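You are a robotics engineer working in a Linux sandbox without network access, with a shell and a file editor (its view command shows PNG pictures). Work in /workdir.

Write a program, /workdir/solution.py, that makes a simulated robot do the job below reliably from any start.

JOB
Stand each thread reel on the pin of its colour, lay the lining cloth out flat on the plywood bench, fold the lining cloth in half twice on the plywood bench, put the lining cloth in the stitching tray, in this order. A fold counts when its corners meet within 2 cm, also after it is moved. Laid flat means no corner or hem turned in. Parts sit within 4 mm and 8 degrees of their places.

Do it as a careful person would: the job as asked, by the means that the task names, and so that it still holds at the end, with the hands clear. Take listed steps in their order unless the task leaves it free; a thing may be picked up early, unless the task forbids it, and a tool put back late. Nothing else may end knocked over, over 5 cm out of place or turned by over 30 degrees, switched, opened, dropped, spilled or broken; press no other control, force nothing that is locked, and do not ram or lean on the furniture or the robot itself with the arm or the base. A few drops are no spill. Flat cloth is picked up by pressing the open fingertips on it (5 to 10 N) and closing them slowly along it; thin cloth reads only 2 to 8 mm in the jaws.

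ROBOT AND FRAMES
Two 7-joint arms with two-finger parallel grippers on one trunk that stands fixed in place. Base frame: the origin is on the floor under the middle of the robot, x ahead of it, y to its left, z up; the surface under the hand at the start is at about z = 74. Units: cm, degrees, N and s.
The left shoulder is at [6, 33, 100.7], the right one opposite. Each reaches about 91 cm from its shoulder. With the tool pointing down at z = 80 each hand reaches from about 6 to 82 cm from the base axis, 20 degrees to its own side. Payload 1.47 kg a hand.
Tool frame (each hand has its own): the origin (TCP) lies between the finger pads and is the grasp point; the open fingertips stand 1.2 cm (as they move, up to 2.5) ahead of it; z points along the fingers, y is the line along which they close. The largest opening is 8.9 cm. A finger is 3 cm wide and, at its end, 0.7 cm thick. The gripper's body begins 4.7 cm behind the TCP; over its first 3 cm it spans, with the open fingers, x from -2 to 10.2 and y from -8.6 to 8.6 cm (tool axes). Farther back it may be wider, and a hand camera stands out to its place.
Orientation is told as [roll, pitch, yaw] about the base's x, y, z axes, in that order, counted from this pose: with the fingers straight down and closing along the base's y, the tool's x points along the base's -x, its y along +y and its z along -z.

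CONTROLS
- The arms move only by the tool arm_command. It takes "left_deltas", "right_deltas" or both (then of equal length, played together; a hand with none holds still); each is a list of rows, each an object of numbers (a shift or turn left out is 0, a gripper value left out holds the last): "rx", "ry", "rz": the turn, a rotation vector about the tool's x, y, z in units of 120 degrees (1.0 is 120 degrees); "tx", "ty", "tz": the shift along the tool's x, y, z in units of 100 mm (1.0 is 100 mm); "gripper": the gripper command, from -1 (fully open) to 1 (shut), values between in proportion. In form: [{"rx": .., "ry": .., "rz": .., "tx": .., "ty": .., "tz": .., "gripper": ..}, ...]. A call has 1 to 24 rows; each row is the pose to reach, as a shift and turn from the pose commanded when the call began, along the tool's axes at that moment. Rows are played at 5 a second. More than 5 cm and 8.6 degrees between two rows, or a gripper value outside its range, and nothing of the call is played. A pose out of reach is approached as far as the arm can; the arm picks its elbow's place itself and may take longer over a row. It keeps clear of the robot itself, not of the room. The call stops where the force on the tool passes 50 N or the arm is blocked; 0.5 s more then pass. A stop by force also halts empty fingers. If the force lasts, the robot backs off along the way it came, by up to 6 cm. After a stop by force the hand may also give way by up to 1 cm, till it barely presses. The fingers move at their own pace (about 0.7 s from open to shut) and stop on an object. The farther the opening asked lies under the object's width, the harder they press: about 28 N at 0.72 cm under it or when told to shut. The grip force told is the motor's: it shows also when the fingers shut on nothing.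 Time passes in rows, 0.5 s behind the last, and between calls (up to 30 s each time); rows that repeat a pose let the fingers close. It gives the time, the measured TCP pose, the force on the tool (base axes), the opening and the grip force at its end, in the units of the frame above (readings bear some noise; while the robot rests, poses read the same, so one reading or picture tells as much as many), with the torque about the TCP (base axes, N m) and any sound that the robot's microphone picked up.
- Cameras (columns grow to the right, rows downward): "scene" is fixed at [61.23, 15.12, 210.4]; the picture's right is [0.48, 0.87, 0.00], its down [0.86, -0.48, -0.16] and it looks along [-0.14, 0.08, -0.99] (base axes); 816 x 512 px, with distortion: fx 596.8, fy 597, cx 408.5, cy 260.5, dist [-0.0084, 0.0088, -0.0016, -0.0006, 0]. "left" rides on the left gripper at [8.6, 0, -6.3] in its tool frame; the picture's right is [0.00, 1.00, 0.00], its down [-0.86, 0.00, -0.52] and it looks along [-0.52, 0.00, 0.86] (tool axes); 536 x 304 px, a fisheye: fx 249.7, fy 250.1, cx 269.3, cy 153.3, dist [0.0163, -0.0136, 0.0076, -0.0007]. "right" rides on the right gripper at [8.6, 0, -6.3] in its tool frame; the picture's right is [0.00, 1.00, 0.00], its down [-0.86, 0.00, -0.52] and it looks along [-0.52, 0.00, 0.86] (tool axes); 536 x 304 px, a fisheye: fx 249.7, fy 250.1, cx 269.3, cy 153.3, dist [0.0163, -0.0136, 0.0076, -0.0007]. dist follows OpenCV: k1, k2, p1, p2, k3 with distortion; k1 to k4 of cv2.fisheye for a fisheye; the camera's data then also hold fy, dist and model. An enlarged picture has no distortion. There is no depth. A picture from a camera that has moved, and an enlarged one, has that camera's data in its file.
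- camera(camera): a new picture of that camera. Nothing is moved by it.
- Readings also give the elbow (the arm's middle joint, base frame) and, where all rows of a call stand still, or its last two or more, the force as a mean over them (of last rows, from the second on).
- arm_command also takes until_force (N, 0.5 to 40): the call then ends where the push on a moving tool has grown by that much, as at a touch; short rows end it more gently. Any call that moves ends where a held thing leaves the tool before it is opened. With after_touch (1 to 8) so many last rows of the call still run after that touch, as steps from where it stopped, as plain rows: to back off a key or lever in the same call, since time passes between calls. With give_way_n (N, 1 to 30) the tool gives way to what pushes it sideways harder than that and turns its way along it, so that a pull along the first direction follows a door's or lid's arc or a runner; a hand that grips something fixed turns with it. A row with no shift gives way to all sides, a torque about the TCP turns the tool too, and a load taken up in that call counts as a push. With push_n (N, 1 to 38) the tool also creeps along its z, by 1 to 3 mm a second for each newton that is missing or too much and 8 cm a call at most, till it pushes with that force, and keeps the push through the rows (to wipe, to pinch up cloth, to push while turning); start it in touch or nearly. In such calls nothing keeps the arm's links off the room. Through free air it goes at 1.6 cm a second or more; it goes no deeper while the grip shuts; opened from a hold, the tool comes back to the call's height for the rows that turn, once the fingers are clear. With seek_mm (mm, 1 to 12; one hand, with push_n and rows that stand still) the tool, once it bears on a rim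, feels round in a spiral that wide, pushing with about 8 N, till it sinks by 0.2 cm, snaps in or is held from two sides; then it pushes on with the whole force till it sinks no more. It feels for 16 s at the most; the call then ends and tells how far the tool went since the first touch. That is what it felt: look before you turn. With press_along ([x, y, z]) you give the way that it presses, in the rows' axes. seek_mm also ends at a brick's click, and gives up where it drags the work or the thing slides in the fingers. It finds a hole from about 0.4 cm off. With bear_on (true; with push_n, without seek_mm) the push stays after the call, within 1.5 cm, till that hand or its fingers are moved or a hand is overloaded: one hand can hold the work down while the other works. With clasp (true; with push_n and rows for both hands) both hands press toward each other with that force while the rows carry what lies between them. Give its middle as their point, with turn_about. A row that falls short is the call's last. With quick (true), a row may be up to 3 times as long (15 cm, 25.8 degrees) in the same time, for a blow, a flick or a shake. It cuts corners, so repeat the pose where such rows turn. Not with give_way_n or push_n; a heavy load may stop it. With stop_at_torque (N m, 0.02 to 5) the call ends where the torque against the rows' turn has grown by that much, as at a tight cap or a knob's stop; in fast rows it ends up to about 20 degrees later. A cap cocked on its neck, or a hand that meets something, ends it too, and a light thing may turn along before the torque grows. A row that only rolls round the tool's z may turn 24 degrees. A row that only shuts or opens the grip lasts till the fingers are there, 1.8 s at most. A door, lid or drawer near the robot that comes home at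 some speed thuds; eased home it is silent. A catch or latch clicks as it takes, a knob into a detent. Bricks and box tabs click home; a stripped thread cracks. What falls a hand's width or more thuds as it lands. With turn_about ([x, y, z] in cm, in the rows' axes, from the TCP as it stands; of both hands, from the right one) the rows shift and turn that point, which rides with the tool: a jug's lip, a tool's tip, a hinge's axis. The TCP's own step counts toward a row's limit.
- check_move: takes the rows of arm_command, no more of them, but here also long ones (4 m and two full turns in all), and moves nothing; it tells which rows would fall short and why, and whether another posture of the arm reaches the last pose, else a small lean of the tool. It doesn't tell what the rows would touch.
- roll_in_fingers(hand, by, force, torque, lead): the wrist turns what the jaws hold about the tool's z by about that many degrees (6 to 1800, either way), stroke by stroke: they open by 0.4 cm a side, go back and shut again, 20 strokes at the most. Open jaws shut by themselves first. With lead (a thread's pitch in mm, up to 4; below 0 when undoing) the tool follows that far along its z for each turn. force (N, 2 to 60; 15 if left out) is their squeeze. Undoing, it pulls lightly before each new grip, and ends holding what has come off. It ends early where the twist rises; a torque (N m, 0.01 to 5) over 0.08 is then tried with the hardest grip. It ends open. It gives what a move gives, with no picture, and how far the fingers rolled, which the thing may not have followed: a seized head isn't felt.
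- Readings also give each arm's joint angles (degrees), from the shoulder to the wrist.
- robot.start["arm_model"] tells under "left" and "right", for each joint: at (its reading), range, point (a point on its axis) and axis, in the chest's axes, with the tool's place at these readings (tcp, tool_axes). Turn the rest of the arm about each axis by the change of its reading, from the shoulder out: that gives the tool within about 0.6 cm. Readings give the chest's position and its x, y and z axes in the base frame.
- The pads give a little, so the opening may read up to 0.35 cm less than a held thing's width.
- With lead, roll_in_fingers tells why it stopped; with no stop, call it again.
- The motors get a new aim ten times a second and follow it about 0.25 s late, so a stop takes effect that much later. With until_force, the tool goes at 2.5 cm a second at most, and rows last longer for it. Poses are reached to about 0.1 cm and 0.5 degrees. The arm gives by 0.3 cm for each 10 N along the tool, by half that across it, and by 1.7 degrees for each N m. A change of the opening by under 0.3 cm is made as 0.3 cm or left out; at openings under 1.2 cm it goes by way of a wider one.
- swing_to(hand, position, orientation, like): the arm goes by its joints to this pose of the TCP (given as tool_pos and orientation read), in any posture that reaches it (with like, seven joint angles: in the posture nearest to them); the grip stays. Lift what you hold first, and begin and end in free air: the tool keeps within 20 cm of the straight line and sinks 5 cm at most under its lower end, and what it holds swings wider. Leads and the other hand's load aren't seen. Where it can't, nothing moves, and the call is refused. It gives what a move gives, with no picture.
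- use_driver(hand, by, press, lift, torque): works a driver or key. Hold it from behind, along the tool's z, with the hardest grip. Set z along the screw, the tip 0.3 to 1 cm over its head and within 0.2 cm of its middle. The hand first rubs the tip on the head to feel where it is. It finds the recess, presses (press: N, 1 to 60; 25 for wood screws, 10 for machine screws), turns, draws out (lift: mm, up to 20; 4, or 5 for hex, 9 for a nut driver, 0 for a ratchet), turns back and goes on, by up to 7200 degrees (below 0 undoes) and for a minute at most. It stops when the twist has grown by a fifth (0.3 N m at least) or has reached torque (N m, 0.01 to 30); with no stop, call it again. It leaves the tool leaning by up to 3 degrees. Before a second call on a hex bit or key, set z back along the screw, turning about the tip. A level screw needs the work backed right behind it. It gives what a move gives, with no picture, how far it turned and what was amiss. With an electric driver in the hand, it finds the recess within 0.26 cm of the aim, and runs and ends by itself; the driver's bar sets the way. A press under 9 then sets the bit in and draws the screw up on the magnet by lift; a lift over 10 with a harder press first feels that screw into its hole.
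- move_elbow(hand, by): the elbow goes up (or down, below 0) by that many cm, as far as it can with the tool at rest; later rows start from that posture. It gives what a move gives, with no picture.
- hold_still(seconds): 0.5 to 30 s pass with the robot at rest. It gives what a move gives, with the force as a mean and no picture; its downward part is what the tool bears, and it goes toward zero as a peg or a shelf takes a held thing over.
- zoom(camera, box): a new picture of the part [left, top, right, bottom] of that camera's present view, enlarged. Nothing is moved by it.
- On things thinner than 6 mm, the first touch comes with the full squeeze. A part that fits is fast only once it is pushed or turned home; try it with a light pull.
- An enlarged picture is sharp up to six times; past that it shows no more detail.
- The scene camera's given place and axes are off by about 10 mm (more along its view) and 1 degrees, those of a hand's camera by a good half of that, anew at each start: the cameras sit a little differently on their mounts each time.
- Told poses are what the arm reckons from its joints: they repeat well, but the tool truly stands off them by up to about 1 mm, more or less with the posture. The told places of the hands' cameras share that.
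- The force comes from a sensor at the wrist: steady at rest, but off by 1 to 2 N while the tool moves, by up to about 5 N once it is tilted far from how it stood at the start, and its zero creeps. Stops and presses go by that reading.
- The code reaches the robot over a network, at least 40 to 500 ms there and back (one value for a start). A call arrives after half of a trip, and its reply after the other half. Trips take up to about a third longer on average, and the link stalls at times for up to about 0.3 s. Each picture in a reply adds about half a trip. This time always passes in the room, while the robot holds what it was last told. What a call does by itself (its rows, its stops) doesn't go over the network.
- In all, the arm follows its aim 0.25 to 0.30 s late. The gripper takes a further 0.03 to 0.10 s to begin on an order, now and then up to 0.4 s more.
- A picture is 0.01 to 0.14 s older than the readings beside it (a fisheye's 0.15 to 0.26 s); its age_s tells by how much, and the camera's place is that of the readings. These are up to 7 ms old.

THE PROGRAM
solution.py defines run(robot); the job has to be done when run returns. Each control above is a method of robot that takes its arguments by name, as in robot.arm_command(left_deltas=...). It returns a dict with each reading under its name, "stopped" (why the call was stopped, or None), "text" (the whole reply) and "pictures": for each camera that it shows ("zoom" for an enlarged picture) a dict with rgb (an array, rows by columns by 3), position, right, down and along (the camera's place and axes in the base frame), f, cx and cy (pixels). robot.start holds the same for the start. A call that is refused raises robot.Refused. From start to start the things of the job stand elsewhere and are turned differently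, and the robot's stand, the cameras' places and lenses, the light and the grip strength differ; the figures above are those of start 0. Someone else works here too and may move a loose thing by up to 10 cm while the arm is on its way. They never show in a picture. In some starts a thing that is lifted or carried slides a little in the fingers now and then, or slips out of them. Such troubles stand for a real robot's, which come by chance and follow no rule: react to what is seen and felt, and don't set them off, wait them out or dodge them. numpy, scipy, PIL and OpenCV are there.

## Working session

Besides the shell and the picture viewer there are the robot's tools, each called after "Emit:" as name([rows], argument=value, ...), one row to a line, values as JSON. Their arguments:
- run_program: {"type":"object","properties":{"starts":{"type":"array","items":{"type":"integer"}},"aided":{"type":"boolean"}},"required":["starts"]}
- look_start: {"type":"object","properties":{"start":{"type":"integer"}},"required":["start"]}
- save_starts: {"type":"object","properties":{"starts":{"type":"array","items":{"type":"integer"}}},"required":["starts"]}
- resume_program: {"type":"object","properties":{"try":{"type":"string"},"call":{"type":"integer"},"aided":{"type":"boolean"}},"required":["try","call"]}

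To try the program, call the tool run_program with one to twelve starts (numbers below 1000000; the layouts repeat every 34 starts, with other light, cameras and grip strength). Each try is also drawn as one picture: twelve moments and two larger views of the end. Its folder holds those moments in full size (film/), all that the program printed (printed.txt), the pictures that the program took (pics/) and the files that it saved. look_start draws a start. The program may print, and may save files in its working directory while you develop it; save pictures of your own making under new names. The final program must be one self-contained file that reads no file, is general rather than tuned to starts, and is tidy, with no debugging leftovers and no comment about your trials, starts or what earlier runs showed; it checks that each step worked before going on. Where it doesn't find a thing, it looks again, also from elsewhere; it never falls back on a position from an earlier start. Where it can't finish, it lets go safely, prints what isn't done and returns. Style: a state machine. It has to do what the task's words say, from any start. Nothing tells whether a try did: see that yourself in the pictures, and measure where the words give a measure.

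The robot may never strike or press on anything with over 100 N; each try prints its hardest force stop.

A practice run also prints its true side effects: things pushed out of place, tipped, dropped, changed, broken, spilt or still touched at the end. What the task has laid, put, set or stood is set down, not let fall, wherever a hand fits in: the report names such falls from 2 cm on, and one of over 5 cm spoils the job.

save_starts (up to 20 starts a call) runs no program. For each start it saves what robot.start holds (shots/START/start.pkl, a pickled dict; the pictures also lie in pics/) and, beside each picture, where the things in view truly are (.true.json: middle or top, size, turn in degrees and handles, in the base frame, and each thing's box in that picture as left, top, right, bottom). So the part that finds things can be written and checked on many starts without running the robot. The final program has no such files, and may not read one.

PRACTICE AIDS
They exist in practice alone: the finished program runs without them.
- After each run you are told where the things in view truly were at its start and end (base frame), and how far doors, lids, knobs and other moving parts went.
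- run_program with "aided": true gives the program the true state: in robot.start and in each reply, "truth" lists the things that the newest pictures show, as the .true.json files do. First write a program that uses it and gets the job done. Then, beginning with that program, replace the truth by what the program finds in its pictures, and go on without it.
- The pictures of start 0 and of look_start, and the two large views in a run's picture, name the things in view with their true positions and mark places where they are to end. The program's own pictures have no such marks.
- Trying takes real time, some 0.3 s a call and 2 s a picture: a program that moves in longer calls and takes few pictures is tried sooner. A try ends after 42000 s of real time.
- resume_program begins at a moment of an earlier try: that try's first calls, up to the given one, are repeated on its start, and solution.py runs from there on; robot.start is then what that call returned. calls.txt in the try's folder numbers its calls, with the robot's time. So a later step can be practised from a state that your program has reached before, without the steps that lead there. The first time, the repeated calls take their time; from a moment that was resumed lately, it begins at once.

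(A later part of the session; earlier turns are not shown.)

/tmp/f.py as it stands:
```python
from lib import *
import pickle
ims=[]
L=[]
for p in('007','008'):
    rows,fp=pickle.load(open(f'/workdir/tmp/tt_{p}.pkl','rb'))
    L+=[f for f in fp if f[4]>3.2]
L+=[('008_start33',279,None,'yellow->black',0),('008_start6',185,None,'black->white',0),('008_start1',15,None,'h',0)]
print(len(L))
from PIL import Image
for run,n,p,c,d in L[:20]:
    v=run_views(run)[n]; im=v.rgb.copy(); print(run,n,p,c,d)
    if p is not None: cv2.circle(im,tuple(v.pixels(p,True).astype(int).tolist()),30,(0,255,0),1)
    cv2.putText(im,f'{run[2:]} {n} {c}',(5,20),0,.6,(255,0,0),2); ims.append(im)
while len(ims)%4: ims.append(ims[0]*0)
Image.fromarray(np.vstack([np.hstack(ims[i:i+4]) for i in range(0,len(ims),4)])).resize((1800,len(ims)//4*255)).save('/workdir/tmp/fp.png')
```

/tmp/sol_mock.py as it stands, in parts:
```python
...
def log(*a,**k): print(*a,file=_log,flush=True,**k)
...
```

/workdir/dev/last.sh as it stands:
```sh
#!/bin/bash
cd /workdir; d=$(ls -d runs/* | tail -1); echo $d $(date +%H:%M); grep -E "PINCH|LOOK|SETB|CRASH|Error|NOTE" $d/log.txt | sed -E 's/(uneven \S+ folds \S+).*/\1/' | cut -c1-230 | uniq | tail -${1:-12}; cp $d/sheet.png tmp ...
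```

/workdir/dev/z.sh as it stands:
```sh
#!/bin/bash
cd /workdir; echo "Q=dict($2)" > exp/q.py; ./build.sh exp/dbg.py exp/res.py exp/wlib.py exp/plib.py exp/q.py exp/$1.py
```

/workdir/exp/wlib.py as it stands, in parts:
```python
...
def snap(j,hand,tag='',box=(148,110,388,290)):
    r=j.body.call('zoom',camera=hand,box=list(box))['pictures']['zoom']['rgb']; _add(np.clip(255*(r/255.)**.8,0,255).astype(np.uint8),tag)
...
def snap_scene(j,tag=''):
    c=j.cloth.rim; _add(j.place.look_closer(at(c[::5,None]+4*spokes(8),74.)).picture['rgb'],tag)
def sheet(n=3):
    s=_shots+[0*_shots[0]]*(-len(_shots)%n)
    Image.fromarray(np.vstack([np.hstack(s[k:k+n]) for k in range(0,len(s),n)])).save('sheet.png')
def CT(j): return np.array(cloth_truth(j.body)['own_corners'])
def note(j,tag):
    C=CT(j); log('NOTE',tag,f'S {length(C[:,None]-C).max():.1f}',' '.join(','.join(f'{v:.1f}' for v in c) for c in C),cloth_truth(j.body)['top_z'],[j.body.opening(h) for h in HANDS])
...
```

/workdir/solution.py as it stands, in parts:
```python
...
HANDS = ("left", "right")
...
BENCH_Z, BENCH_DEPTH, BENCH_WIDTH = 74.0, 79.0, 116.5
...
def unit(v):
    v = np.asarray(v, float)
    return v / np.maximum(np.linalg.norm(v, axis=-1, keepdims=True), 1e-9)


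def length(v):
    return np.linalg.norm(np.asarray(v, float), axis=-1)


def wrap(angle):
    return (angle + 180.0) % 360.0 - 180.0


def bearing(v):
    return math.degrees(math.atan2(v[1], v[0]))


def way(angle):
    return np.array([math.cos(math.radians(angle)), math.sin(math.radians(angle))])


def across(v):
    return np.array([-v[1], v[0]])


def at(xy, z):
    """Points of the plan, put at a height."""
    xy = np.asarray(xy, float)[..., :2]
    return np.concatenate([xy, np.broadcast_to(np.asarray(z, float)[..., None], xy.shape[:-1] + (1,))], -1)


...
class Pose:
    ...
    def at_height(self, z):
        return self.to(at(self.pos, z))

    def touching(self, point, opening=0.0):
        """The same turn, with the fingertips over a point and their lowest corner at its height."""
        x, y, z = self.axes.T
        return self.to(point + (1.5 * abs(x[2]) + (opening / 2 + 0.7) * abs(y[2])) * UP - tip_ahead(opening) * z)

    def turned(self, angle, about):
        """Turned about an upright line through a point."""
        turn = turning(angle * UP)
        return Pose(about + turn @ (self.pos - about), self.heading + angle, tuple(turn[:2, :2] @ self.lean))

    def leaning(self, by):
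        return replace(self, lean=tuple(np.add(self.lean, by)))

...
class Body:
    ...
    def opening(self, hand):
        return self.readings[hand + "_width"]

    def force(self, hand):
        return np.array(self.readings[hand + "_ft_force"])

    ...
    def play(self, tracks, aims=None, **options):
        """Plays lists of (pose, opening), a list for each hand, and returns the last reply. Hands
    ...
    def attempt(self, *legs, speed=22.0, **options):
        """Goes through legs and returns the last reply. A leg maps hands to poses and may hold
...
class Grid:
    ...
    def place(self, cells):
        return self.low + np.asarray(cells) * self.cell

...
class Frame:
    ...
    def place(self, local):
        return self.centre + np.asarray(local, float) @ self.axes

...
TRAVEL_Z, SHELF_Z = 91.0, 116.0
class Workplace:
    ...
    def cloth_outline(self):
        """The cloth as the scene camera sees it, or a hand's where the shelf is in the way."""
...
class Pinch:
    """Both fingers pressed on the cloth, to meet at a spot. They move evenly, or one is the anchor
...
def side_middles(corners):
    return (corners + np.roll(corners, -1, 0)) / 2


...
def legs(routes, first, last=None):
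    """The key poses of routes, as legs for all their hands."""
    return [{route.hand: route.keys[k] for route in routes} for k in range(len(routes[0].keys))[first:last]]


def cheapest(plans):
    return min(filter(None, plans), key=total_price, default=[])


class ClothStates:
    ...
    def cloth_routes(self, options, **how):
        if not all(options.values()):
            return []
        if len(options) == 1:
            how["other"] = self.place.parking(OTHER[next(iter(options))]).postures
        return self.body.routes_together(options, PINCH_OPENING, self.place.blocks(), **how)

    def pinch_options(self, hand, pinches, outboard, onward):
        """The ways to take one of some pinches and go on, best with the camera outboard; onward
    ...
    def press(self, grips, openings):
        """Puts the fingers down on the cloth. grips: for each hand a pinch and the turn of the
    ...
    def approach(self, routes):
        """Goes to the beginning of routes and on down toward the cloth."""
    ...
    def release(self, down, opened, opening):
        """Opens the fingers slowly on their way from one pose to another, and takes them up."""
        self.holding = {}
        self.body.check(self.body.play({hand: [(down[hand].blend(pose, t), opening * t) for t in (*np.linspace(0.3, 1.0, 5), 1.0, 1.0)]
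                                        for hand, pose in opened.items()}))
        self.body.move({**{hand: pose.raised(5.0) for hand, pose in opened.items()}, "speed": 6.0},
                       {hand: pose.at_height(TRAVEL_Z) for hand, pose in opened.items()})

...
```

```bash
cd /workdir; cat dev/folds.py | cut -c1-260; for r in 032 033 034 035; do echo == $r; python dev/folds.py $r 2>/dev/null | cut -c1-420; done
```

```text
import sys,re,glob,numpy as np,itertools
def spread(C,n):
    D=np.linalg.norm(C[:,None,:]-C[None],axis=2)
    return min(max(D[0,1],D[2,3]),max(D[0,3],D[1,2])) if n=='F1' else D.max()
for run in sys.argv[1].split(','):
  for d in sorted(glob.glob(f'/workdir/runs/{run}_start*'),key=lambda d:int(d.split('start')[-1])):
    kind=None;o=[]
    for l in open(d+'/log.txt'):
        if l.startswith('STATE') and 'look' not in l and 'recover' not in l:
            kind={'fold_once':'F1','fold_again':'F2','drag_to_tray':'D'}.get(l.split()[1]); ev=[]
        if kind and l.startswith('  PINCH'):
            m=re.search(r'PINCH (\w).* in (\S+) .* lean \[(.*?)\] -> w (\S+)',l); ev.append(f'w{m[4]}' if kind=='F1' else f'{m[1]} in{m[2]} l{np.linalg.norm(np.array(m[3].split(),float)):.0f} w{m[4]}')
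        if kind and l.startswith('  TRAIL'): ev.append('d'+l.split()[4]+'/'+l.split()[6])
        if kind and l.startswith('SETBACK'): ev.append('!'+l[8:28])
        if kind and l.startswith('  LOOK'):
            m=re.search(r'#(\d+) area (\d+) .*uneven (\S+) folds (\S+) stuck \d+ (.*)',l); t=eval(m[5])
            o.append(f"{kind}#{m[1]} {' '.join(ev)} {m[2]} u{m[3]} S{spread(np.array(t[1]),kind) if t else -1:.1f}"); kind=None
    if o: print(d.split('start')[-1],' | '.join(o))
== 032
44 D#244 l in90 l0 w1.48 411 u0.5 S2.8
50 D#223 r in91 l7 w0.76 378 u1.5 S4.7
54 D#247 l in83 l7 w0.64 391 u0.7 S1.8
== 033
44 D#221 l in89 l0 w1.43 398 u0.5 S1.5
65 D#347 r in97 l0 w0.56 362 u1.5 S11.0
== 034
== 035
37 D#247 r in98 l0 w0.39 323 u2.6 S2.1
46 D#332 r in89 l0 w0.56 381 u0.5 S1.9
54 D#240 r in93 l0 w1.41 400 u0.5 S1.9
60 D#250 l in88 l7 w0.32 385 u1.0 S2.6
65 D#282 r in90 l0 w1.21 364 u0.5 S1.2
77 D#223 r in91 l0 w0.67 399 u0.4 S1.7
93 D#208 r in91 l0 w0.65 406 u0.9 S3.7
```

```bash
cd /workdir; n=$(grep -n "def pinch(self" old/src_033/h_cloth.py | cut -d: -f1); sed -n "$n,+22p" old/src_033/h_cloth.py | cut -c1-190; n=$(grep -n "def fold_again\|def over_routes\|def turn_over\|def flap_routes" old/src_033/h_cloth.py | head -1| cut -d: -f1); sed -n "$n,+62p" old/src_033/h_cloth.py | cut -c1-190; cat exp/x8.py exp/x9.py | cut -c1-200 | head -50
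```

```text
    def pinch(self, grips):
        """Presses the open fingers on the cloth, shuts them along the bench and eases off."""
        aims, heights = self.press(grips, {hand: pinch.opening for hand, (pinch, _) in grips.items()})
        count = round(4 + 1.4 * max(pinch.opening for pinch, _ in grips.values()))
        tracks = {}
        for hand, (pinch, turn) in grips.items():
            openings = [pinch.opening, *np.linspace(pinch.opening, 0.0, count), 0.0, 0.0]
            tracks[hand] = [(pinch.pose(turn, opening, heights[hand] if opening > 0.3 else BENCH_Z + 0.2), opening)
                            for opening in openings]
        self.holding = {**self.holding, **grips}
        self.body.check(self.body.play(tracks, aims))
        self.note_holds()

    def note_holds(self):
        self.holding = {hand: grip for hand, grip in self.holding.items() if self.body.opening(hand) > 0.05}

    def take(self, routes):
        """Goes to the beginning of routes and pinches the cloth there. Returns whether all hands hold it."""
        for hand in set(HANDS) - {route.hand for route in routes}:
            self.place.park(hand)
        for route in sorted(routes, key=lambda route: -route.keys[0].pos[0]):
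            self.place.go(route)
        self.body.move({**{route.hand: route.keys[1].raised(7.0) for route in routes},
    def over_routes(self, corners, k, foresight):
        """Routes for a hand to take the middle of a strip's end and lay it on the other end; with
        foresight only if the cloth can then be dragged into the tray."""
        pinch, far = Pinch.at_side(corners, k, OVER_DEPTH, 0.17), across(unit(corners[k - 2] - corners[k - 1]))
        goal = side_middles(corners)[k - 2] - (OVER_DEPTH - 0.7) * far
        ahead = unit(goal - pinch.spot)

        def onward(_, turn):
            end = turn.turned(wrap(bearing(far) - bearing(pinch.sweep)), turn.pos)
            opened = end.touching(at(goal, BENCH_Z + 0.7), 3.0)
            yield 0.0, [turn.touching(at(pinch.spot + 0.5 * ahead, BENCH_Z + 2.5)), turn.touching(at(pinch.spot + 8.0 * ahead, BENCH_Z + 10.0)),
                        end.touching(at(goal - 12.0 * ahead, BENCH_Z + 10.0)), end.touching(at(goal - 2.3 * ahead, BENCH_Z + 3.5)),
                        end.touching(at(goal, BENCH_Z + 0.7)), opened, opened.at_height(TRAVEL_Z)]

        folded = np.array([side_middles(corners)[k - 1], side_middles(corners)[k - 3], corners[k - 2], corners[k - 1]])
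        if foresight and not self.drag_routes(folded, 0):
            return []
        return cheapest(self.cloth_routes({hand: self.pinch_options(hand, [pinch], way(0.0), onward, 16)}) for hand in HANDS)

    def fold_over(self):
        """The second fold: the end nearer to the tray is laid on the other, so that the fold faces the tray."""
        corners, sides = self.cloth.corners, self.cloth.sides
        short = int(np.argmin(sides[:2] + sides[2:]))
        ends = sorted((short, short + 2), key=lambda k: length(side_middles(corners)[k] - self.place.tray.centre))
        routes = next(filter(None, (self.over_routes(corners, k, foresight) for foresight in (True, False) for k in ends)), None)
        if not routes:
            return self.lift_cloth
        if not self.take(routes):
            raise Setback("the lining cloth is not in the fingers")
        self.folds, self.crease = 2, -routes[0].note[0].sweep
        up, *over, down, opened, _ = legs(routes, 2)
        self.body.move({**up, "speed": 6.0}, *over, speed=12.0)
        self.body.move(down, until_force=TOUCH)
        self.release(down, opened, 3.0)
        return self.look_at_cloth

    # Putting it away.

    def entries(self, spot, forward):
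        """For the tray's sides: how much a drag from a spot has to turn to come in there, the way out
        over that side, the point outside it to come by, and the side's number; the least turn first."""
        tray, found = self.place.tray, []
        for quarter in range(4):
            back = way(tray.yaw + 90 * quarter)
            gate = tray.place(TRAY_BAY) + (BAY_TO_OUTSIDE[quarter] + 5.5) * back
            chord = bearing(gate - spot)
            turn = abs(wrap(chord - bearing(forward))) + abs(wrap(bearing(-back) - chord))
            found.append((turn + P["overreels"] * (quarter == 1), back, gate, quarter))
        return sorted(found, key=lambda entry: entry[0])

    def drag_routes(self, corners, k):
        """Routes for a hand to take the folded cloth at the middle of a side and drag it over the tray's rim."""
        pinch, bay = Pinch.at_side(corners, k, DRAG_DEPTH, 0.25), self.place.tray.place(TRAY_BAY)
        span = length(side_middles(corners)[k - 2] - side_middles(corners)[k])
        for turning_needed, back, gate, quarter in self.entries(pinch.spot, -pinch.sweep):
            half, over = TRAY_BAY_HALF[quarter % 2], (SEATED_TOP_Z if quarter == 1 else TRAY_RIM_Z) + 6.5
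            goal = bay - (half - DRAG_DEPTH - min(3.0, 2 * half - span - 2.5)) * back
            third = length(gate - pinch.spot) / 3
            curve = BPoly(np.array([pinch.spot, pinch.spot - third * pinch.sweep, gate + third * back, gate])[:, None], [0.0, 1.0])
            path = [(curve(t), BENCH_Z + z, unit(curve(t, 1))) for t, z in zip(np.linspace(0.2, 1.0, 5), (4.0, 4.0, 4.0, 7.0, 10.0))]
            path += [(gate - 7.0 * back, over, -back), (bay + (half - 3.5) * back, over, -back), (goal + 3.0 * back, TRAY_FLOOR_Z + 5.0, -back),
                     (goal - 0.5 * back, TRAY_FLOOR_Z + 4.5, -back), (goal, TRAY_FLOOR_Z + 0.7, -back)]


LIMIT[:]=[2500,3000]
_rng=np.random.default_rng()
_c=lambda *a:a[_rng.integers(len(a))]
_lays=[0]
def draw():
    c=_c
    P.update(depth=c(3.2,4.,4.8),height=c(.7,3.,5.,7.),lean=c(0.,-25.,-45.),slack=c(.2,1.2),flat=.9 if _lays[0]<11 else 1.6)
    log('PARAM',P)
draw()
_look=Job.look_at_cloth
def _look2(self):
    n=_look(self)
    if n is None: log('DONE')
    if n==self.fold_hanging and _lays[0]<7: n=self.lift_cloth
    if n==self.lift_cloth: _lays[0]+=1
    draw()
    return n
_look2.__name__='look_at_cloth'
Job.look_at_cloth=_look2
_td=Job.trail_down
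def _td2(self,routes,speed):
    _td(self,routes,speed)
    if not self.folds:
        log('  SWEEPS',*[round(wrap(bearing(p.sweep)+self.body.pose(h).heading-t.heading)) for h,(p,t) in self.holding.items()])
        self.body.call('camera',camera=routes[0].hand)
Job.trail_down=_td2
MOST_SECONDS=9000

LIMIT[:]=[3000,3000]
_rng=np.random.default_rng()
_c=lambda *a:a[_rng.integers(len(a))]
def draw(job):
    c=_c
    skew,end=c((0,'air'),(0,'air'),(45,'air'),(45,'air'),(45,'low'),(90,'low'),(90,'air'),(0,'low'))
    if job.cloth is None or job.cloth.area<1300: skew,end=0,'air'
    P.update(skew=skew,end=end,depth=c(3.5,4.),height=c(2.5,5.,9.) if end=='air' else 0,lean=c(0.,20.,20.,35.) if end=='air' else 0. if skew<90 else c(0.,25.),
             slack=c(.3,1.5) if (skew,end)!=(0,'low') else c(2.,4.),flat=.9)
    log('PARAM',P)
_look=Job.look_at_cloth
def _look2(self):
    n=_look(self)
    draw(self)
    return self.lift_cloth
_look2.__name__='look_at_cloth'
Job.look_at_cloth=_look2
_td=Job.trail_down
def _td2(self,routes,speed):
    _td(self,routes,speed)
    log('  SWEEPS',*[round(wrap(bearing(p.sweep)+self.body.pose(h).heading-t.heading)) for h,(p,t) in self.holding.items()])
```

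```bash
cd /workdir; sed -i "s/'fold_again':'F2',/'fold_again':'F2','fold_over':'F2','fold_hanging':'F1',/" dev/folds.py; for r in 032 033 034 035; do echo == $r; python dev/folds.py $r 2>/dev/null | sed -E 's/F1#[0-9]+ [^|]* (S[0-9.]+)/\1/g' | cut -c1-330; done
```

```text
== 032
44 S0.9 | F2#229 l in91 l0 w0.67 414 u0.4 S1.6 | D#244 l in90 l0 w1.48 411 u0.5 S2.8
50 S3.8 | F2#207 l in89 l0 w0.65 409 u0.5 S4.2 | D#223 r in91 l7 w0.76 378 u1.5 S4.7
54 S5.7 | F2#232 l in80 l0 w0.45 399 u0.4 S7.2 | D#247 l in83 l7 w0.64 391 u0.7 S1.8
== 033
44 S0.8 | F2#207 l in91 l0 w0.25 397 u0.3 S13.7 | D#221 l in89 l0 w1.43 398 u0.5 S1.5
50 S33.0
54 S0.9
65 S2.7 | F2#333 l in102 l0 w0.23 394 u0.7 S10.9 | D#347 r in97 l0 w0.56 362 u1.5 S11.0
== 034
== 035
37 S0.4 | F2#233 l in99 l0 w0.23 387 u0.8 S13.1 | D#247 r in98 l0 w0.39 323 u2.6 S2.1
42 S0.4 | F2#207 l in91 l0 w0.19 519 u11.1 S29.2 | S1.3 | F2#373 l in92 l0 w0.41 404 u0.6 S1.9
46 S1.0 | F2#317 l in90 l0 w0.29 389 u0.6 S12.8 | D#332 r in89 l0 w0.56 381 u0.5 S1.9
54 S0.2 | F2#226 l in90 l0 w0.19 403 u0.6 S13.8 | D#240 r in93 l0 w1.41 400 u0.5 S1.9
60 S0.6 | F2#235 l in91 l0 w0.23 396 u0.8 S12.6 | D#250 l in88 l7 w0.32 385 u1.0 S2.6
65 S0.6 | F2#268 l in92 l7 w0.56 414 u0.2 S1.3 | D#282 r in90 l0 w1.21 364 u0.5 S1.2
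77 S0.8 | F2#209 l in90 l0 w0.65 415 u0.3 S1.8 | D#223 r in91 l0 w0.67 399 u0.4 S1.7
93 S0.4 | F2#194 l in91 l0 w0.65 415 u0.3 S1.2 | D#208 r in91 l0 w0.65 406 u0.9 S3.7
```

```bash
cd /workdir; cat > dev/offs.py <<'E'
import sys,re,glob,numpy as np
np.set_printoptions(precision=1,suppress=True,linewidth=200)
for run in sys.argv[1].split(','):
  for d in sorted(glob.glob(f'/workdir/runs/{run}_start*'),key=lambda d:int(d.split('start')[-1])):
    kind=None; prev=None; top=None
    for l in open(d+'/log.txt'):
        if l.startswith('STATE') and 'look' not in l and 'recover' not in l:
            kind={'fold_once':'F1','fold_again':'F2','drag_to_tray':'D','fold_over':'F2','fold_hanging':'F1'}.get(l.split()[1]); w=''
        if kind and l.startswith('  PINCH'): w+=l.split()[-1]+' '
        if l.startswith('  LOOK'):
            m=re.search(r'#(\d+) area (\d+) sides (.*) uneven (\S+) folds (\S+) stuck \d+ (.*)',l); t=eval(m[6])
            if not t: continue
            C=np.array(t[1])
            if kind=='F2':
                mv=np.linalg.norm(C-prev,axis=1); o=np.argsort(mv); low,top=o[:2],o[2:]
                u=prev[low].mean(0)-prev[top].mean(0); u=u[:2]/np.linalg.norm(u[:2]); print(run,d.split('start')[-1],'F2',m[1],w,'lowmoved',(C[low].mean(0)-prev[low].mean(0))[:2]@u//.1/10,end=' ')
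            if kind in('F2','D') and top is not None:
                if kind=='D':
                    print('        D',m[1],w,end=' '); u=None
                    ends=[x for x in tr if 'Pinch' in x] if 0 else None
                    u=-hd
                B=np.array([u,[-u[1],u[0]]]); R=C-C[low].mean(0); R[:,:2]=R[:,:2]@B.T; R[:,2]=C[:,2]-C[:,2].min()
                print('low',R[low[0]],R[low[1]],'top',R[top[0]],R[top[1]],m[2],m[3],f'S{np.linalg.norm(C[:,None]-C,axis=2).max():.1f}')
            prev=C; kind=None
        if kind=='D' and 'arm_c' in l:
            m=re.search(r' [LR] \[(.*?)\] h(\S+) l\[(.*?)\] w(\S+)',l)
            if m and float(m[4])<2:
                le=np.array(m[3].split(),float)
                if np.linalg.norm(le)>10: hd=le/np.linalg.norm(le)
E
python dev/offs.py 032,033,035 | cut -c1-200; grep -n "OVER_DEPTH =\|DRAG_DEPTH\b.*=\|def at_side" -A0 old/src_033/h_cloth.py; grep -n "def at_side" -A8 old/src_033/h_cloth.py; sed -n '/^class Pinch/,/def at_side/p' old/src_033/h_cloth.py; sed -n '/def pinch(self/,/note_holds()/p' old/src_036/h_cloth.py
```

```text
032 44 F2 229 0.67  lowmoved -0.3 low [ 0.2 -0.1  0. ] [-0.2  0.1  0. ] top [-0.   0.2  1.3] [0.9 0.6 0. ] 414 [21.69 18.77 21.7  19.05] S1.6
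        D 244 1.48  low [ 0.2 -0.1  0. ] [-0.2  0.1  0.1] top [-2.1  1.   1.1] [0.3 0.5 0.2] 411 [19.17 21.48 18.1  22.19] S2.8
032 50 F2 207 0.65  lowmoved -0.5 low [-0.3 -1.9  0. ] [0.3 1.9 0. ] top [-0.1  2.1  0.5] [0.7 2.2 0.9] 409 [21.65 18.47 21.76 18.82] S4.2
        D 223 0.76  low [-0.9 -1.7  0. ] [0.9 1.7 0. ] top [0.5 2.7 0.7] [0.8 1.7 0.7] 378 [16.32 21.82 18.8  20.48] S4.7
032 54 F2 232 0.45  lowmoved -0.2 low [-2.2  1.7  0. ] [ 2.2 -1.7  0.2] top [-5.  -1.2  0.7] [-3.9 -1.5  2.3] 399 [18.74 21.19 18.46 21.27] S7.2
        D 247 0.64  low [-0.  -0.1  0. ] [0.  0.1 0. ] top [0.1 1.  1.4] [-0.1  0.9  1.4] 391 [18.13 21.66 19.52 19.63] S1.8
033 44 F2 207 0.25  lowmoved -0.7 low [-0.3 -0.2  0.1] [0.4 0.1 0. ] top [-9.8 -9.   0.7] [-6.1 -1.1  2.1] 397 [21.7  18.44 21.48 17.85] S13.7
        D 221 1.43  low [-0.4 -0.1  0.1] [0.4 0.1 0. ] top [-0.3 -0.9  0.5] [ 1.  -0.4  0.1] 398 [18.86 21.96 17.59 21.26] S1.5
033 65 F2 333 0.23  lowmoved -0.6 low [ 0.9 -0.3  0.7] [-0.9  0.3  0. ] top [ -3.4 -10.3   0.1] [-0.8 -4.1  1.3] 394 [18.02 21.67 18.66 20.86] S10.9
        D 347 0.56  low [ 0.4 -0.1  0.6] [-0.4  0.1  0.1] top [-4.3 -9.9  0. ] [ 1.7 -4.5  0.5] 362 [17.38 20.94 16.15 21.42] S11.0
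035 37 F2 233 0.23  lowmoved -0.8 low [-0.2  0.   0.1] [ 0.2 -0.   0. ] top [-9.3 -7.8  0.2] [ 1.7 -0.8  1. ] 387 [18.88 22.02 16.28 21.54] S13.1
        D 247 0.39  low [-0.2 -0.1  0.1] [0.2 0.1 0. ] top [ 0.8 -0.7  0.3] [1.8 0.2 0.1] 323 [18.9  12.11 20.52 23.11] S2.1
035 42 F2 207 0.19  lowmoved -0.7 low [-0.1  0.1  0. ] [ 0.1 -0.1  0. ] top [-28.2   0.4   0. ] [ 0.8 -1.6  1.2] 519 [20.08 30.42 21.93 30.66] S29.2
035 42 F2 373 0.41  lowmoved -0.8 low [-0.2  0.3  0. ] [ 0.2 -0.3  0. ] top [ 1.  -0.6  1.3] [ 1.1 -0.2  1.4] 404 [22.05 18.44 20.86 18.88] S1.9
035 46 F2 317 0.29  lowmoved -0.9 low [0.2 0.  0. ] [-0.1 -0.1  0.1] top [-9.1 -7.6  0.4] [ 1.9 -1.1  0.9] 389 [22.13 16.98 21.38 18.37] S12.8
        D 332 0.56  low [ 0.2 -0.   0. ] [-0.2  0.   0. ] top [ 0.5 -1.8  0.3] [ 0.8 -0.5  0.1] 381 [16.14 21.83 18.61 21.42] S1.9
035 54 F2 226 0.19  lowmoved -0.8 low [ 0.2 -0.   0. ] [-0.2  0.   0. ] top [-10.3  -7.7   1.3] [ 1.6 -0.6  0.7] 403 [21.99 16.88 21.58 19.68] S13.8
        D 240 1.41  low [ 0.2 -0.1  0. ] [-0.2  0.1  0. ] top [-0.4 -1.8  0.3] [ 0.3 -0.3  0.4] 400 [21.46 18.3  21.63 18.41] S1.9
035 60 F2 235 0.23  lowmoved -0.9 low [-0.3  0.1  0. ] [ 0.3 -0.1  0. ] top [-9.  -7.4  0.8] [ 1.6 -0.7  0. ] 396 [18.53 21.75 17.52 21.67] S12.6
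        D 250 0.32  low [-1.3  0.   0.1] [ 1.3 -0.   0. ] top [ 0.1 -2.1  0.2] [-0.1 -1.1  0.2] 385 [18.3  20.9  17.29 21.97] S2.6
035 65 F2 268 0.56  lowmoved -0.5 low [-0.1 -0.3  0.1] [0.1 0.3 0. ] top [0.2 0.1 1.3] [0.8 0.1 0.7] 414 [18.75 21.67 18.54 22.18] S1.3
        D 282 1.21  low [-0.3 -0.2  0.1] [0.3 0.2 0. ] top [0.2 0.4 1. ] [0.4 0.3 0.5] 364 [19.06 18.69 19.36 18.73] S1.2
035 77 F2 209 0.65  lowmoved -0.4 low [-0.2 -0.1  0. ] [0.2 0.1 0.1] top [-0.4 -0.8  1.6] [ 0.9 -0.   0.7] 415 [18.8  21.58 18.62 22.26] S1.8
        D 223 0.67  low [-0.  -0.1  0. ] [0.  0.1 0.1] top [-0.9 -0.5  1.4] [0.1 0.2 0.7] 399 [21.78 18.53 20.49 18.84] S1.7
035 93 F2 194 0.65  lowmoved -0.4 low [ 0.1 -0.2  0. ] [-0.1  0.2  0. ] top [ 0.1 -0.2  1.1] [0.7 0.  0.7] 415 [18.72 21.78 18.66 22.16] S1.2
        D 208 0.65  low [ 0.2 -0.1  0. ] [-0.2  0.1  0. ] top [-3.2  1.3  0.6] [-0.1 -0.4  0.9] 406 [17.89 21.16 19.52 21.87] S3.7
7:OVER_DEPTH, DRAG_DEPTH = 4.4, 6.5  # how much of an edge is swept up to fold it over, and to drag the cloth
--
31:    def at_side(corners, k, depth, step):
31:    def at_side(corners, k, depth, step):
32-        """The pinch that sweeps up all layers of a folded cloth at the middle of a side."""
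33-        inward = across(unit(corners[k - 3] - corners[k]))
34-        return Pinch(side_middles(corners)[k] + depth * inward, inward, depth + 1.5, 20.0, step)
35-
36-
37-def side_middles(corners):
38-    return (corners + np.roll(corners, -1, 0)) / 2
39-
class Pinch:
    """Both fingers pressed on the cloth, to meet at a spot. They move evenly; or one stays on the
    spot, higher by a step, while the other sweeps toward it."""
    spot: np.ndarray
    sweep: np.ndarray
    opening: float
    force: float = 10.0
    step: float = None

    def pose(self, turn, opening, z):
        if self.step is None:
            return turn.touching(at(self.spot, z), opening)
        tip = math.degrees(math.asin(self.step / (max(opening, 2.0) + 2 * FINGER_THICKNESS)))
        return turn.leaning(tip * self.sweep).touching(at(self.spot - opening / 2 * self.sweep, z), opening)

    @staticmethod
    def at_side(corners, k, depth, step):
    def pinch(self, grips):
        """Presses the open fingers on the cloth, shuts them along the bench and eases off."""
        aims, heights = self.press(grips, {hand: pinch.opening for hand, (pinch, _) in grips.items()})
        count = round(4 + 1.4 * max(pinch.opening for pinch, _ in grips.values()))
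        tracks = {}
        for hand, (pinch, turn) in grips.items():
            openings = [pinch.opening, *np.linspace(pinch.opening, 0.0, count), 0.0, 0.0]
            tracks[hand] = [(pinch.pose(turn, opening, heights[hand] if opening > 0.3 else BENCH_Z + 0.2), opening)
                            for opening in openings]
        self.holding = {**self.holding, **grips}
        self.body.check(self.body.play(tracks, aims))
        self.note_holds()
```

```bash
cd /workdir/dev; python lk.py 035 93#194 93#208 77#209 77#223 65#268 65#282 54#226 54#240 60#235 60#250 size=320 cols=5; cd ..; diff <(sed -n '/def press/,/def note_holds/p' old/src_032/h_cloth.py) <(sed -n '/def press/,/def note_holds/p' old/src_033/h_cloth.py); grep -n "at_side\|_DEPTH =" old/src_032/h_cloth.py old/src_036/h_cloth.py | cut -c1-170
```

```text
old/src_032/h_cloth.py:7:OVER_DEPTH, DRAG_DEPTH = 4.4, 6.5  # how much of an edge is swept up to fold it over, and to drag the cloth
old/src_032/h_cloth.py:31:    def at_side(corners, k, depth, step):
old/src_032/h_cloth.py:439:        pinch, far = Pinch.at_side(corners, k, OVER_DEPTH, 0.17), across(unit(corners[k - 2] - corners[k - 1]))
old/src_032/h_cloth.py:488:        pinch, bay = Pinch.at_side(corners, k, DRAG_DEPTH, 0.25), self.place.tray.place(TRAY_BAY)
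old/src_036/h_cloth.py:7:OVER_DEPTH, DRAG_DEPTH = 4.4, 6.5  # how much of an edge is swept up to fold it over, and to drag the cloth
old/src_036/h_cloth.py:31:    def at_side(corners, k, depth, step):
old/src_036/h_cloth.py:447:        pinch, far = Pinch.at_side(corners, k, OVER_DEPTH, 0.17), across(unit(corners[k - 2] - corners[k - 1]))
old/src_036/h_cloth.py:496:        pinch, bay = Pinch.at_side(corners, k, DRAG_DEPTH, 0.25), self.place.tray.place(TRAY_BAY)
```

View /workdir/tmp/a.png

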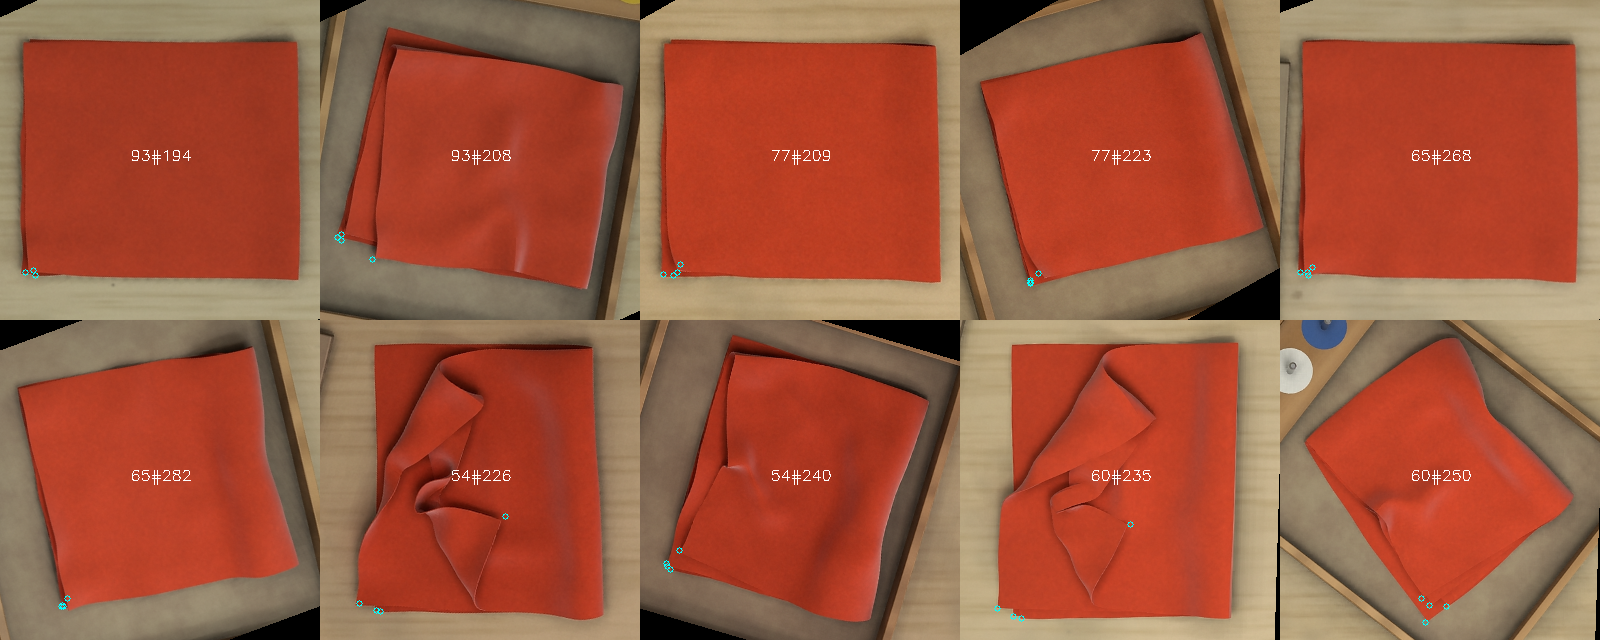

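```bash
cd /workdir; for d in 036 037 038 039 040 041 042 043 044 045 046; do f=$(ls -d runs/${d}_*); echo "== $f: $(grep -E '^Q=' $f/solution.py 2>/dev/null | cut -c1-200)"; grep -E 'NOTE|PINCH' $f/log.txt | grep -v "log(" | cut -c1-210 | head -7; done; ls runs/046_start54
```

```text
== runs/036_start54: 
== runs/037_start54: 
== runs/038_start54: 
  PINCH right spot [39.25 -4.67] in 90 ridge False open 5.5 F 15.0 h180 lean [16.  0.] -> w 0.19
  PINCH left spot [57.02 -4.62] in 90 ridge False open 5.5 F 15.0 h0 lean [0. 0.] -> w 0.19
== runs/039_start54: 
== runs/040_start54: 
NOTE {'ostep': 0.08, 'oforce': 25.0}
== runs/041_start54: 
NOTE {'ostep': 0.08, 'oforce': 25.0}
NOTE | right | [16.  0.] | w5.89 F26 in23% | w3.26 F2 in53% | w1.34 F4 in-19% | w0.26 F0 in206%
NOTE | left | [0. 0.] | w5.7 F21 in78% | w2.75 F2 in95% | w1.31 F2 in139% | w0.19 F-0 in190%
NOTE z [74.3 79. ]
NOTE {'ostep': 0.0, 'oforce': 25.0}
NOTE | right | [-0. -0.] | w5.76 F18 in100% | w2.72 F19 in93% | w1.41 F17 in70% | w0.26 F2 in123%
NOTE | left | [-7. -0.] | w5.76 F22 in38% | w3.01 F20 in34% | w1.15 F17 in154% | w0.19 F0 in439%
== runs/042_start54: 
  PINCH right spot [39.25 -4.67] in 90 ridge False cant -1.8 open 5.5 F 15.0 h180 lean [7. 0.] -> w 0.26
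  PINCH left spot [57.02 -4.62] in 90 ridge False cant 1.1 open 5.5 F 15.0 h0 lean [0. 0.] -> w 0.26
NOTE F2 S 24.6 36.9,27.9,74.1 50.4,7.3,74.6 37.6,23.3,74.4 36.6,27.1,74.1
== runs/043_start54: Q=dict(); QD=dict()
  PINCH left spot [48.13 -4.25] in 90 ridge False cant 0.0 open 5.9 F 15.0 h0 lean [0. 0.] -> w 0.29
NOTE pinched S 37.5 37.5,28.6,74.1 39.3,-8.7,74.1 39.8,-8.8,74.1 37.4,28.1,74.1
NOTE down S 19.5 37.5,28.6,74.1 49.3,13.1,75.2 39.6,20.0,74.8 37.4,28.1,74.1
NOTE F2 S 19.6 37.5,28.6,74.1 49.3,13.0,75.2 37.7,28.7,75.3 37.4,28.1,74.1
== runs/044_start54: Q=dict(); QD=dict()
  PINCH right spot [39.75 -4.67] in 90 ridge False cant 0.0 open 5.5 F 15.0 h180 lean [-0. -0.] -> w 0.19
  PINCH left spot [57.02 -4.62] in 90 ridge False cant 0.0 open 5.5 F 15.0 h0 lean [-7. -0.] -> w 0.38
NOTE pinched S 36.3 37.0,28.2,74.1 38.8,-8.1,74.2 37.4,-4.7,74.3 36.9,27.8,74.1
NOTE down S 24.7 37.0,28.2,74.1 52.5,9.1,76.7 37.4,25.7,74.6 36.9,27.8,74.1
NOTE F2 S 23.4 37.0,28.2,74.1 52.9,11.5,76.9 37.5,29.1,76.3 36.9,27.8,74.1
== runs/045_start54: Q=dict(oforce=20.); QD=dict()
NOTE|right|w5.76 a7 s12 f-2|w3.68 a5 s11 f-1|w2.5 a7 s14 f-7|w1.63 a6 s15 f-8|w0.26 a1 s0 f-1
NOTE|left|w5.6 a12 s3 f3|w3.58 a9 s5 f-2|w2.37 a11 s2 f-2|w1.41 a14 s1 f-2|w0.26 a-0 s-0 f-0
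NOTE pinched S 36.0 37.1,28.1,74.1 38.7,-7.9,74.2 37.5,-4.8,74.3 37.0,27.7,74.1
NOTE down S 25.4 37.1,28.1,74.1 52.1,7.6,74.1 37.6,25.7,74.6 37.0,27.7,74.1
NOTE F2 S 25.1 37.1,28.1,74.1 52.0,7.9,74.1 37.8,28.1,76.5 37.0,27.7,74.1
== runs/046_start54: Q=dict(oforce=20.); QD=dict()
  PINCH right spot [39.75 -4.67] in 90 ridge False open 5.5 F 20.0 h180 lean [-0. -0.] -> w 0.19
  PINCH left spot [57.02 -4.62] in 90 ridge False open 5.5 F 20.0 h0 lean [-7. -0.] -> w 0.38
NOTE pinched S 34.5 36.9,28.1,74.1 38.9,-6.3,74.1 37.5,-4.8,74.5 36.8,27.7,74.1
NOTE up S 31.9 36.9,28.1,74.1 47.7,-1.9,74.1 37.4,3.3,84.1 36.8,27.7,74.1
NOTE down S 17.2 36.9,28.1,74.1 47.1,14.3,75.8 37.5,25.7,74.7 36.8,27.7,74.1
NOTE F2 S 17.0 36.9,28.1,74.1 47.0,14.9,75.4 38.0,29.3,75.8 36.8,27.6,74.1
calib.json
calls.txt
film
film.png
joints.jsonl
log.txt
pics
printed.txt
sheet.png
solution.py
```

```bash
cd /workdir; for f in z2 z3 z4 z5; do echo "== $f"; cat exp/$f.py | cut -c1-230 | head -24; done
```

```text
== z2
def experiment(name,j):
    P.update(Q); j.folds=1; j.enter(j.look_at_cloth)
    j.enter(j.fold_over); n=j.enter(j.look_at_cloth); note(j,'F2'); snap_scene(j,spread_now(j))
    if n==j.drag_to_tray and float(spread_now(j))<3:
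        P.update(QD); j.enter(n); j.enter(j.look_at_cloth); note(j,'D'); snap_scene(j,spread_now(j))
    sheet(3)
== z3
def zsnap(j,hand,tag=''):
    r=j.body.call('zoom',camera=hand,box=[188,150,348,275])['pictures']['zoom']['rgb']
    im=cv2.resize(r,(300,234),interpolation=cv2.INTER_AREA)[::-1,::-1]; im=np.ascontiguousarray(np.clip(255*(im/255.)**.7,0,255).astype(np.uint8)); cv2.putText(im,tag,(4,226),0,.5,(255,255,0),1); _shots.append(im)
def slow_pinch(self,grips):
    aims, heights = self.press(grips, {hand: pinch.opening for hand, (pinch, _) in grips.items()})
    tr={hand:[(pinch.pose(turn,o,heights[hand] if o>.3 else BENCH_Z+.2),o) for o in [pinch.opening,*np.linspace(pinch.opening,0.,12),0.,0.]] for hand,(pinch,turn) in grips.items()}
    near=min(grips,key=lambda h:grips[h][0].spot[0])
    for a,b in((0,2),(2,6),(6,8),(8,9),(9,10),(10,11),(11,15)):
        self.body.play({h:t[a:b] for h,t in tr.items()},aims); aims={h:t[b-1][0] for h,t in tr.items()}
        zsnap(self,near,f'w{self.body.opening(near)} F{self.body.force(near)[2]}')
    self.holding=dict(grips)
    self.body.move({h:p.touching(at(p.tips,78.)) for h,p in aims.items()},speed=6.); zsnap(self,near,'up')
def experiment(name,j):
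    j.folds=1; j.enter(j.look_at_cloth)
    Job.pinch=slow_pinch
    C=j.cloth.corners; k=int(np.argmin(side_middles(C)[:,1]))
    j.take(j.over_routes(C,k,False)); sheet(4)
== z4
def experiment(name,j):
    j.folds=1; j.enter(j.look_at_cloth)
    C=j.cloth.corners; k=int(np.argmin(side_middles(C)[:,1]))
    pinch_test(j,k,ostep=.08,oforce=25.)
    for h in HANDS: j.place.park(h)
    j.enter(j.look_at_cloth);C=j.cloth.corners; k=int(np.argmax(side_middles(C)[:,1]))
    pinch_test(j,k,ostep=0.,oforce=25.); sheet(4)
== z5
def slow_pinch(self,grips):
    b=self.body; zero={h:b.wrench(h) for h in grips}
    aims, heights = self.press(grips, {hand: pinch.opening for hand, (pinch, _) in grips.items()})
    tr={hand:[(pinch.pose(turn,o,heights[hand] if o>.3 else BENCH_Z+.2),o) for o in [pinch.opening,*np.linspace(pinch.opening,0.,12),0.,0.]] for hand,(pinch,turn) in grips.items()}
    near=min(grips,key=lambda h:grips[h][0].spot[0]); o={h:[] for h in grips}
    for a,c in((0,2),(2,6),(6,8),(8,10),(10,15)):
        b.check(b.play({h:t[a:c] for h,t in tr.items()},aims)); aims={h:t[c-1][0] for h,t in tr.items()}
        for h in grips:
            W=b.wrench(h)-zero[h]; s=_share(replace(grips[h][0],opening=b.opening(h)),W); o[h].append(f'w{b.opening(h)} a{s*W[2]:.0f} s{(1-s)*W[2]:.0f} f{W[:2]@grips[h][0].sweep:.0f}')
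        if a>1: zsnap(self,near,o[near][-1])
    for h in grips: log('NOTE',h,*o[h],sep='|')
    self.holding=dict(grips); note(self,'pinched')
def experiment(name,j):
    P.update(Q); j.folds=1; j.enter(j.look_at_cloth); Job.pinch=slow_pinch
    j.enter(j.fold_over); n=j.enter(j.look_at_cloth); note(j,'F2'); snap_scene(j,spread_now(j)); sheet(5)
```

```bash
cd /workdir; cat > exp/olib.py <<'E'
def rel(j,u,origin):
    C=CT(j); R=C-at(origin,74.1); R[:,:2]=R[:,:2]@np.array([u,across(u)]).T
    return f'S {length(C[:,None]-C).max():.1f} '+' '.join(','.join(f'{v:.1f}' for v in c) for c in R)
def end_grasp(j,k,script,D,force=10.,over=True,wrel=3.,short=.7,tag='',zrel=.7,lean=0.):
    """script: rows of (outer face position, opening, cant, height or None, count)"""
    b=j.body; C=j.cloth.corners; M=side_middles(C); u=across(unit(C[k-3]-C[k])); far=across(unit(C[k-2]-C[k-1])); E=M[k]
    p0,o0=script[0][:2]; pinch=Pinch(E+(p0+o0/2)*u,u,o0,force,most_tilt=7); spot=E+(script[-1][0])*u
    goal=M[k-2]-(D-short)*far; ahead=unit(goal-spot)
    def onward(_,turn):
        end=turn.turned(wrap(bearing(far)-bearing(u)),turn.pos).leaning(-lean*ahead); opened=end.touching(at(goal,BENCH_Z+zrel),wrel)
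        yield 0.,[turn.touching(at(spot+.5*ahead,BENCH_Z+2.5)),turn.touching(at(spot+7.*ahead,BENCH_Z+10.-.4*(D-4.4))),end.touching(at(goal-10.*ahead,BENCH_Z+10.-.4*(D-4.4))),
                  end.touching(at(goal-2.3*ahead,BENCH_Z+3.5)),end.touching(at(goal,BENCH_Z+zrel)),opened,opened.at_height(TRAVEL_Z)]
    R=cheapest(j.cloth_routes({h:j.pinch_options(h,[pinch],way(0.),onward)}) for h in HANDS)
    if not R: log('NOTE no route'); return
    hand=R[0].hand; turn=R[0].note[1]; j.approach(R); C0=CT(j); near=np.argsort((C0[:,:2]-E)@u)[:2]
    aims,heights=j.press({hand:R[0].note},{hand:o0}); z=heights[hand]
    def row(p,o,c,h): return turn.leaning(c*u).touching(at(E+(p+o/2)*u,z if h is None else BENCH_Z+h),o),o
    def moved(): return np.round(((CT(j)-C0)[near][:,:2]@u),1)
    last=script[0]; track=[row(*last[:4])]; out=[]
    for s in script[1:]:
        if s=='|':
            r=b.play({hand:track},aims); aims={hand:track[-1][0]}; out.append(f'{moved()} w{b.opening(hand)} F{b.force(hand)[2]:.0f}'+(' STOP' if r['stopped'] else '')); snap(j,hand,tag+f' w{b.opening(hand)}',(168,130,368,280)); track=[]; continue
        for t in np.linspace(0,1,s[4]+1)[1:]: track.append(row(*[(1-t)*x+t*y for x,y in zip(last[:3],s[:3])],s[3]))
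        last=s
    r=b.play({hand:track},aims); j.holding={hand:R[0].note}; out.append(f'{moved()} w{b.opening(hand)}'+(' STOP' if r['stopped'] else ''))
    up,*rest,down,opened,clear=legs(R,2)
    b.attempt({**up,'speed':6.},rest[0],speed=12.); out.append(f'up {np.round(CT(j)[near][:,2]-74.1,1)} w{b.opening(hand)}'); snap(j,hand,tag+' up',(108,40,428,280)); log('NOTE',tag,*out,sep=' | ')
    b.attempt(*rest[1:],{**down,'speed':5.},speed=12.); snap(j,hand,'down',(148,110,388,290))
    j.release(down,opened,wrel); j.cloth=j.place.cloth_outline(); o=j.cloth
    C=CT(j); log('NOTE end',rel(j,far,np.delete(C,near,0)[:,:2].mean(0)),f'{o.area:.0f}',o.sides); snap_scene(j,'end')
E
cat > exp/w4.py <<'E'
def experiment(name,j):
    j.folds=1; j.cloth=j.place.cloth_outline(); k=int(np.argmin(side_middles(j.cloth.corners)[:,1]))
    end_grasp(j,k,**Q)
E
sed -i 's#exp/plib.py#exp/olib.py#' dev/z.sh; sed -i 's/def sheet(n=3)/def sheet(n=4)/' exp/wlib.py
dev/z.sh w4 "script=[(.9,8.6,0,None),(2.6,6.9,0,None,5),'|',(2.6,6.9,16,None,3),(2.6,3.4,30,None,5),(2.6,3.4,0,None,5),'|',(5.6,.4,0,None,7),(6.,0,0,.3,3)],D=6.3,wrel=5.,tag='V2'"; python -m py_compile solution.py
```

```text
(no output)
```

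Emit:
resume_program(try="035_start54", call=214, aided=true)

```text
start 54: the program ran to its end; ended at 515 s after 25 calls; force stops 0; side effects: none; picture: runs/063_start54/film.png
truly, at the start (base frame, cm): stitching tray middle [53.5, -31.5, 76.7], turned -107.0 degrees; thread reel middle [48.2, 25.4, 76.8], turned 66.0 degrees; thread reel middle [65.4, 40.9, 76.8], turned 28.0 degrees; thread reel middle [46.1, 39.0, 77.7], turned -103.0 degrees; thread reel middle [52.1, 37.6, 77.7], turned -103.0 degrees; thread reel middle [55.7, 26.3, 76.8], turned 60.0 degrees; lining cloth middle [50.4, 6.6, 76.1], its own corners [[56.4, 12.8, 74.1], [61.0, 2.3, 74.1], [47.2, -4.9, 74.1], [38.3, 17.3, 74.1]], 28% lying open; plywood bench top [64.5, 0.7, 74.0], turned -90.0 degrees; stitching tray top [50.1, -30.4, 74.5], turned -107.0 degrees; reel board middle [46.1, 39.0, 74.4], turned -103.0 degrees
truly, at the end (base frame, cm): stitching tray middle [53.5, -31.5, 76.7], turned -107.0 degrees; thread reel middle [55.7, 44.8, 76.8], turned 81.0 degrees; thread reel middle [65.4, 40.9, 76.8], turned 28.0 degrees; thread reel middle [46.1, 39.0, 77.7], turned -103.0 degrees; thread reel middle [52.1, 37.6, 77.7], turned -103.0 degrees; thread reel middle [51.9, 49.4, 76.8], turned 87.0 degrees; lining cloth middle [47.1, 15.8, 74.6], its own corners [[37.5, 28.5, 74.1], [44.8, -2.0, 74.1], [41.2, 17.1, 74.2], [37.4, 28.1, 74.1]], 35% lying open; plywood bench top [64.5, 0.7, 74.0], turned -90.0 degrees; stitching tray top [50.1, -30.4, 74.5], turned -107.0 degrees; reel board middle [46.1, 39.0, 74.4], turned -103.0 degrees
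```

```bash
cd /workdir; dev/last.sh 18
```

```text
runs/063_start54 07:37
NOTE | V2 | [-0.5 -0.4] w6.78 F8 | [-0.4 -0.4] w6.72 F1 STOP | [2.  1.8] w1.31 | up [3.2 0. ] w1.31
NOTE end S 31.4 0.2,-0.0,0.0 -30.2,-7.8,0.0 -11.1,-3.9,0.1 -0.2,0.0,0.0 533 [31.68 21.05 25.44 22.33]
```

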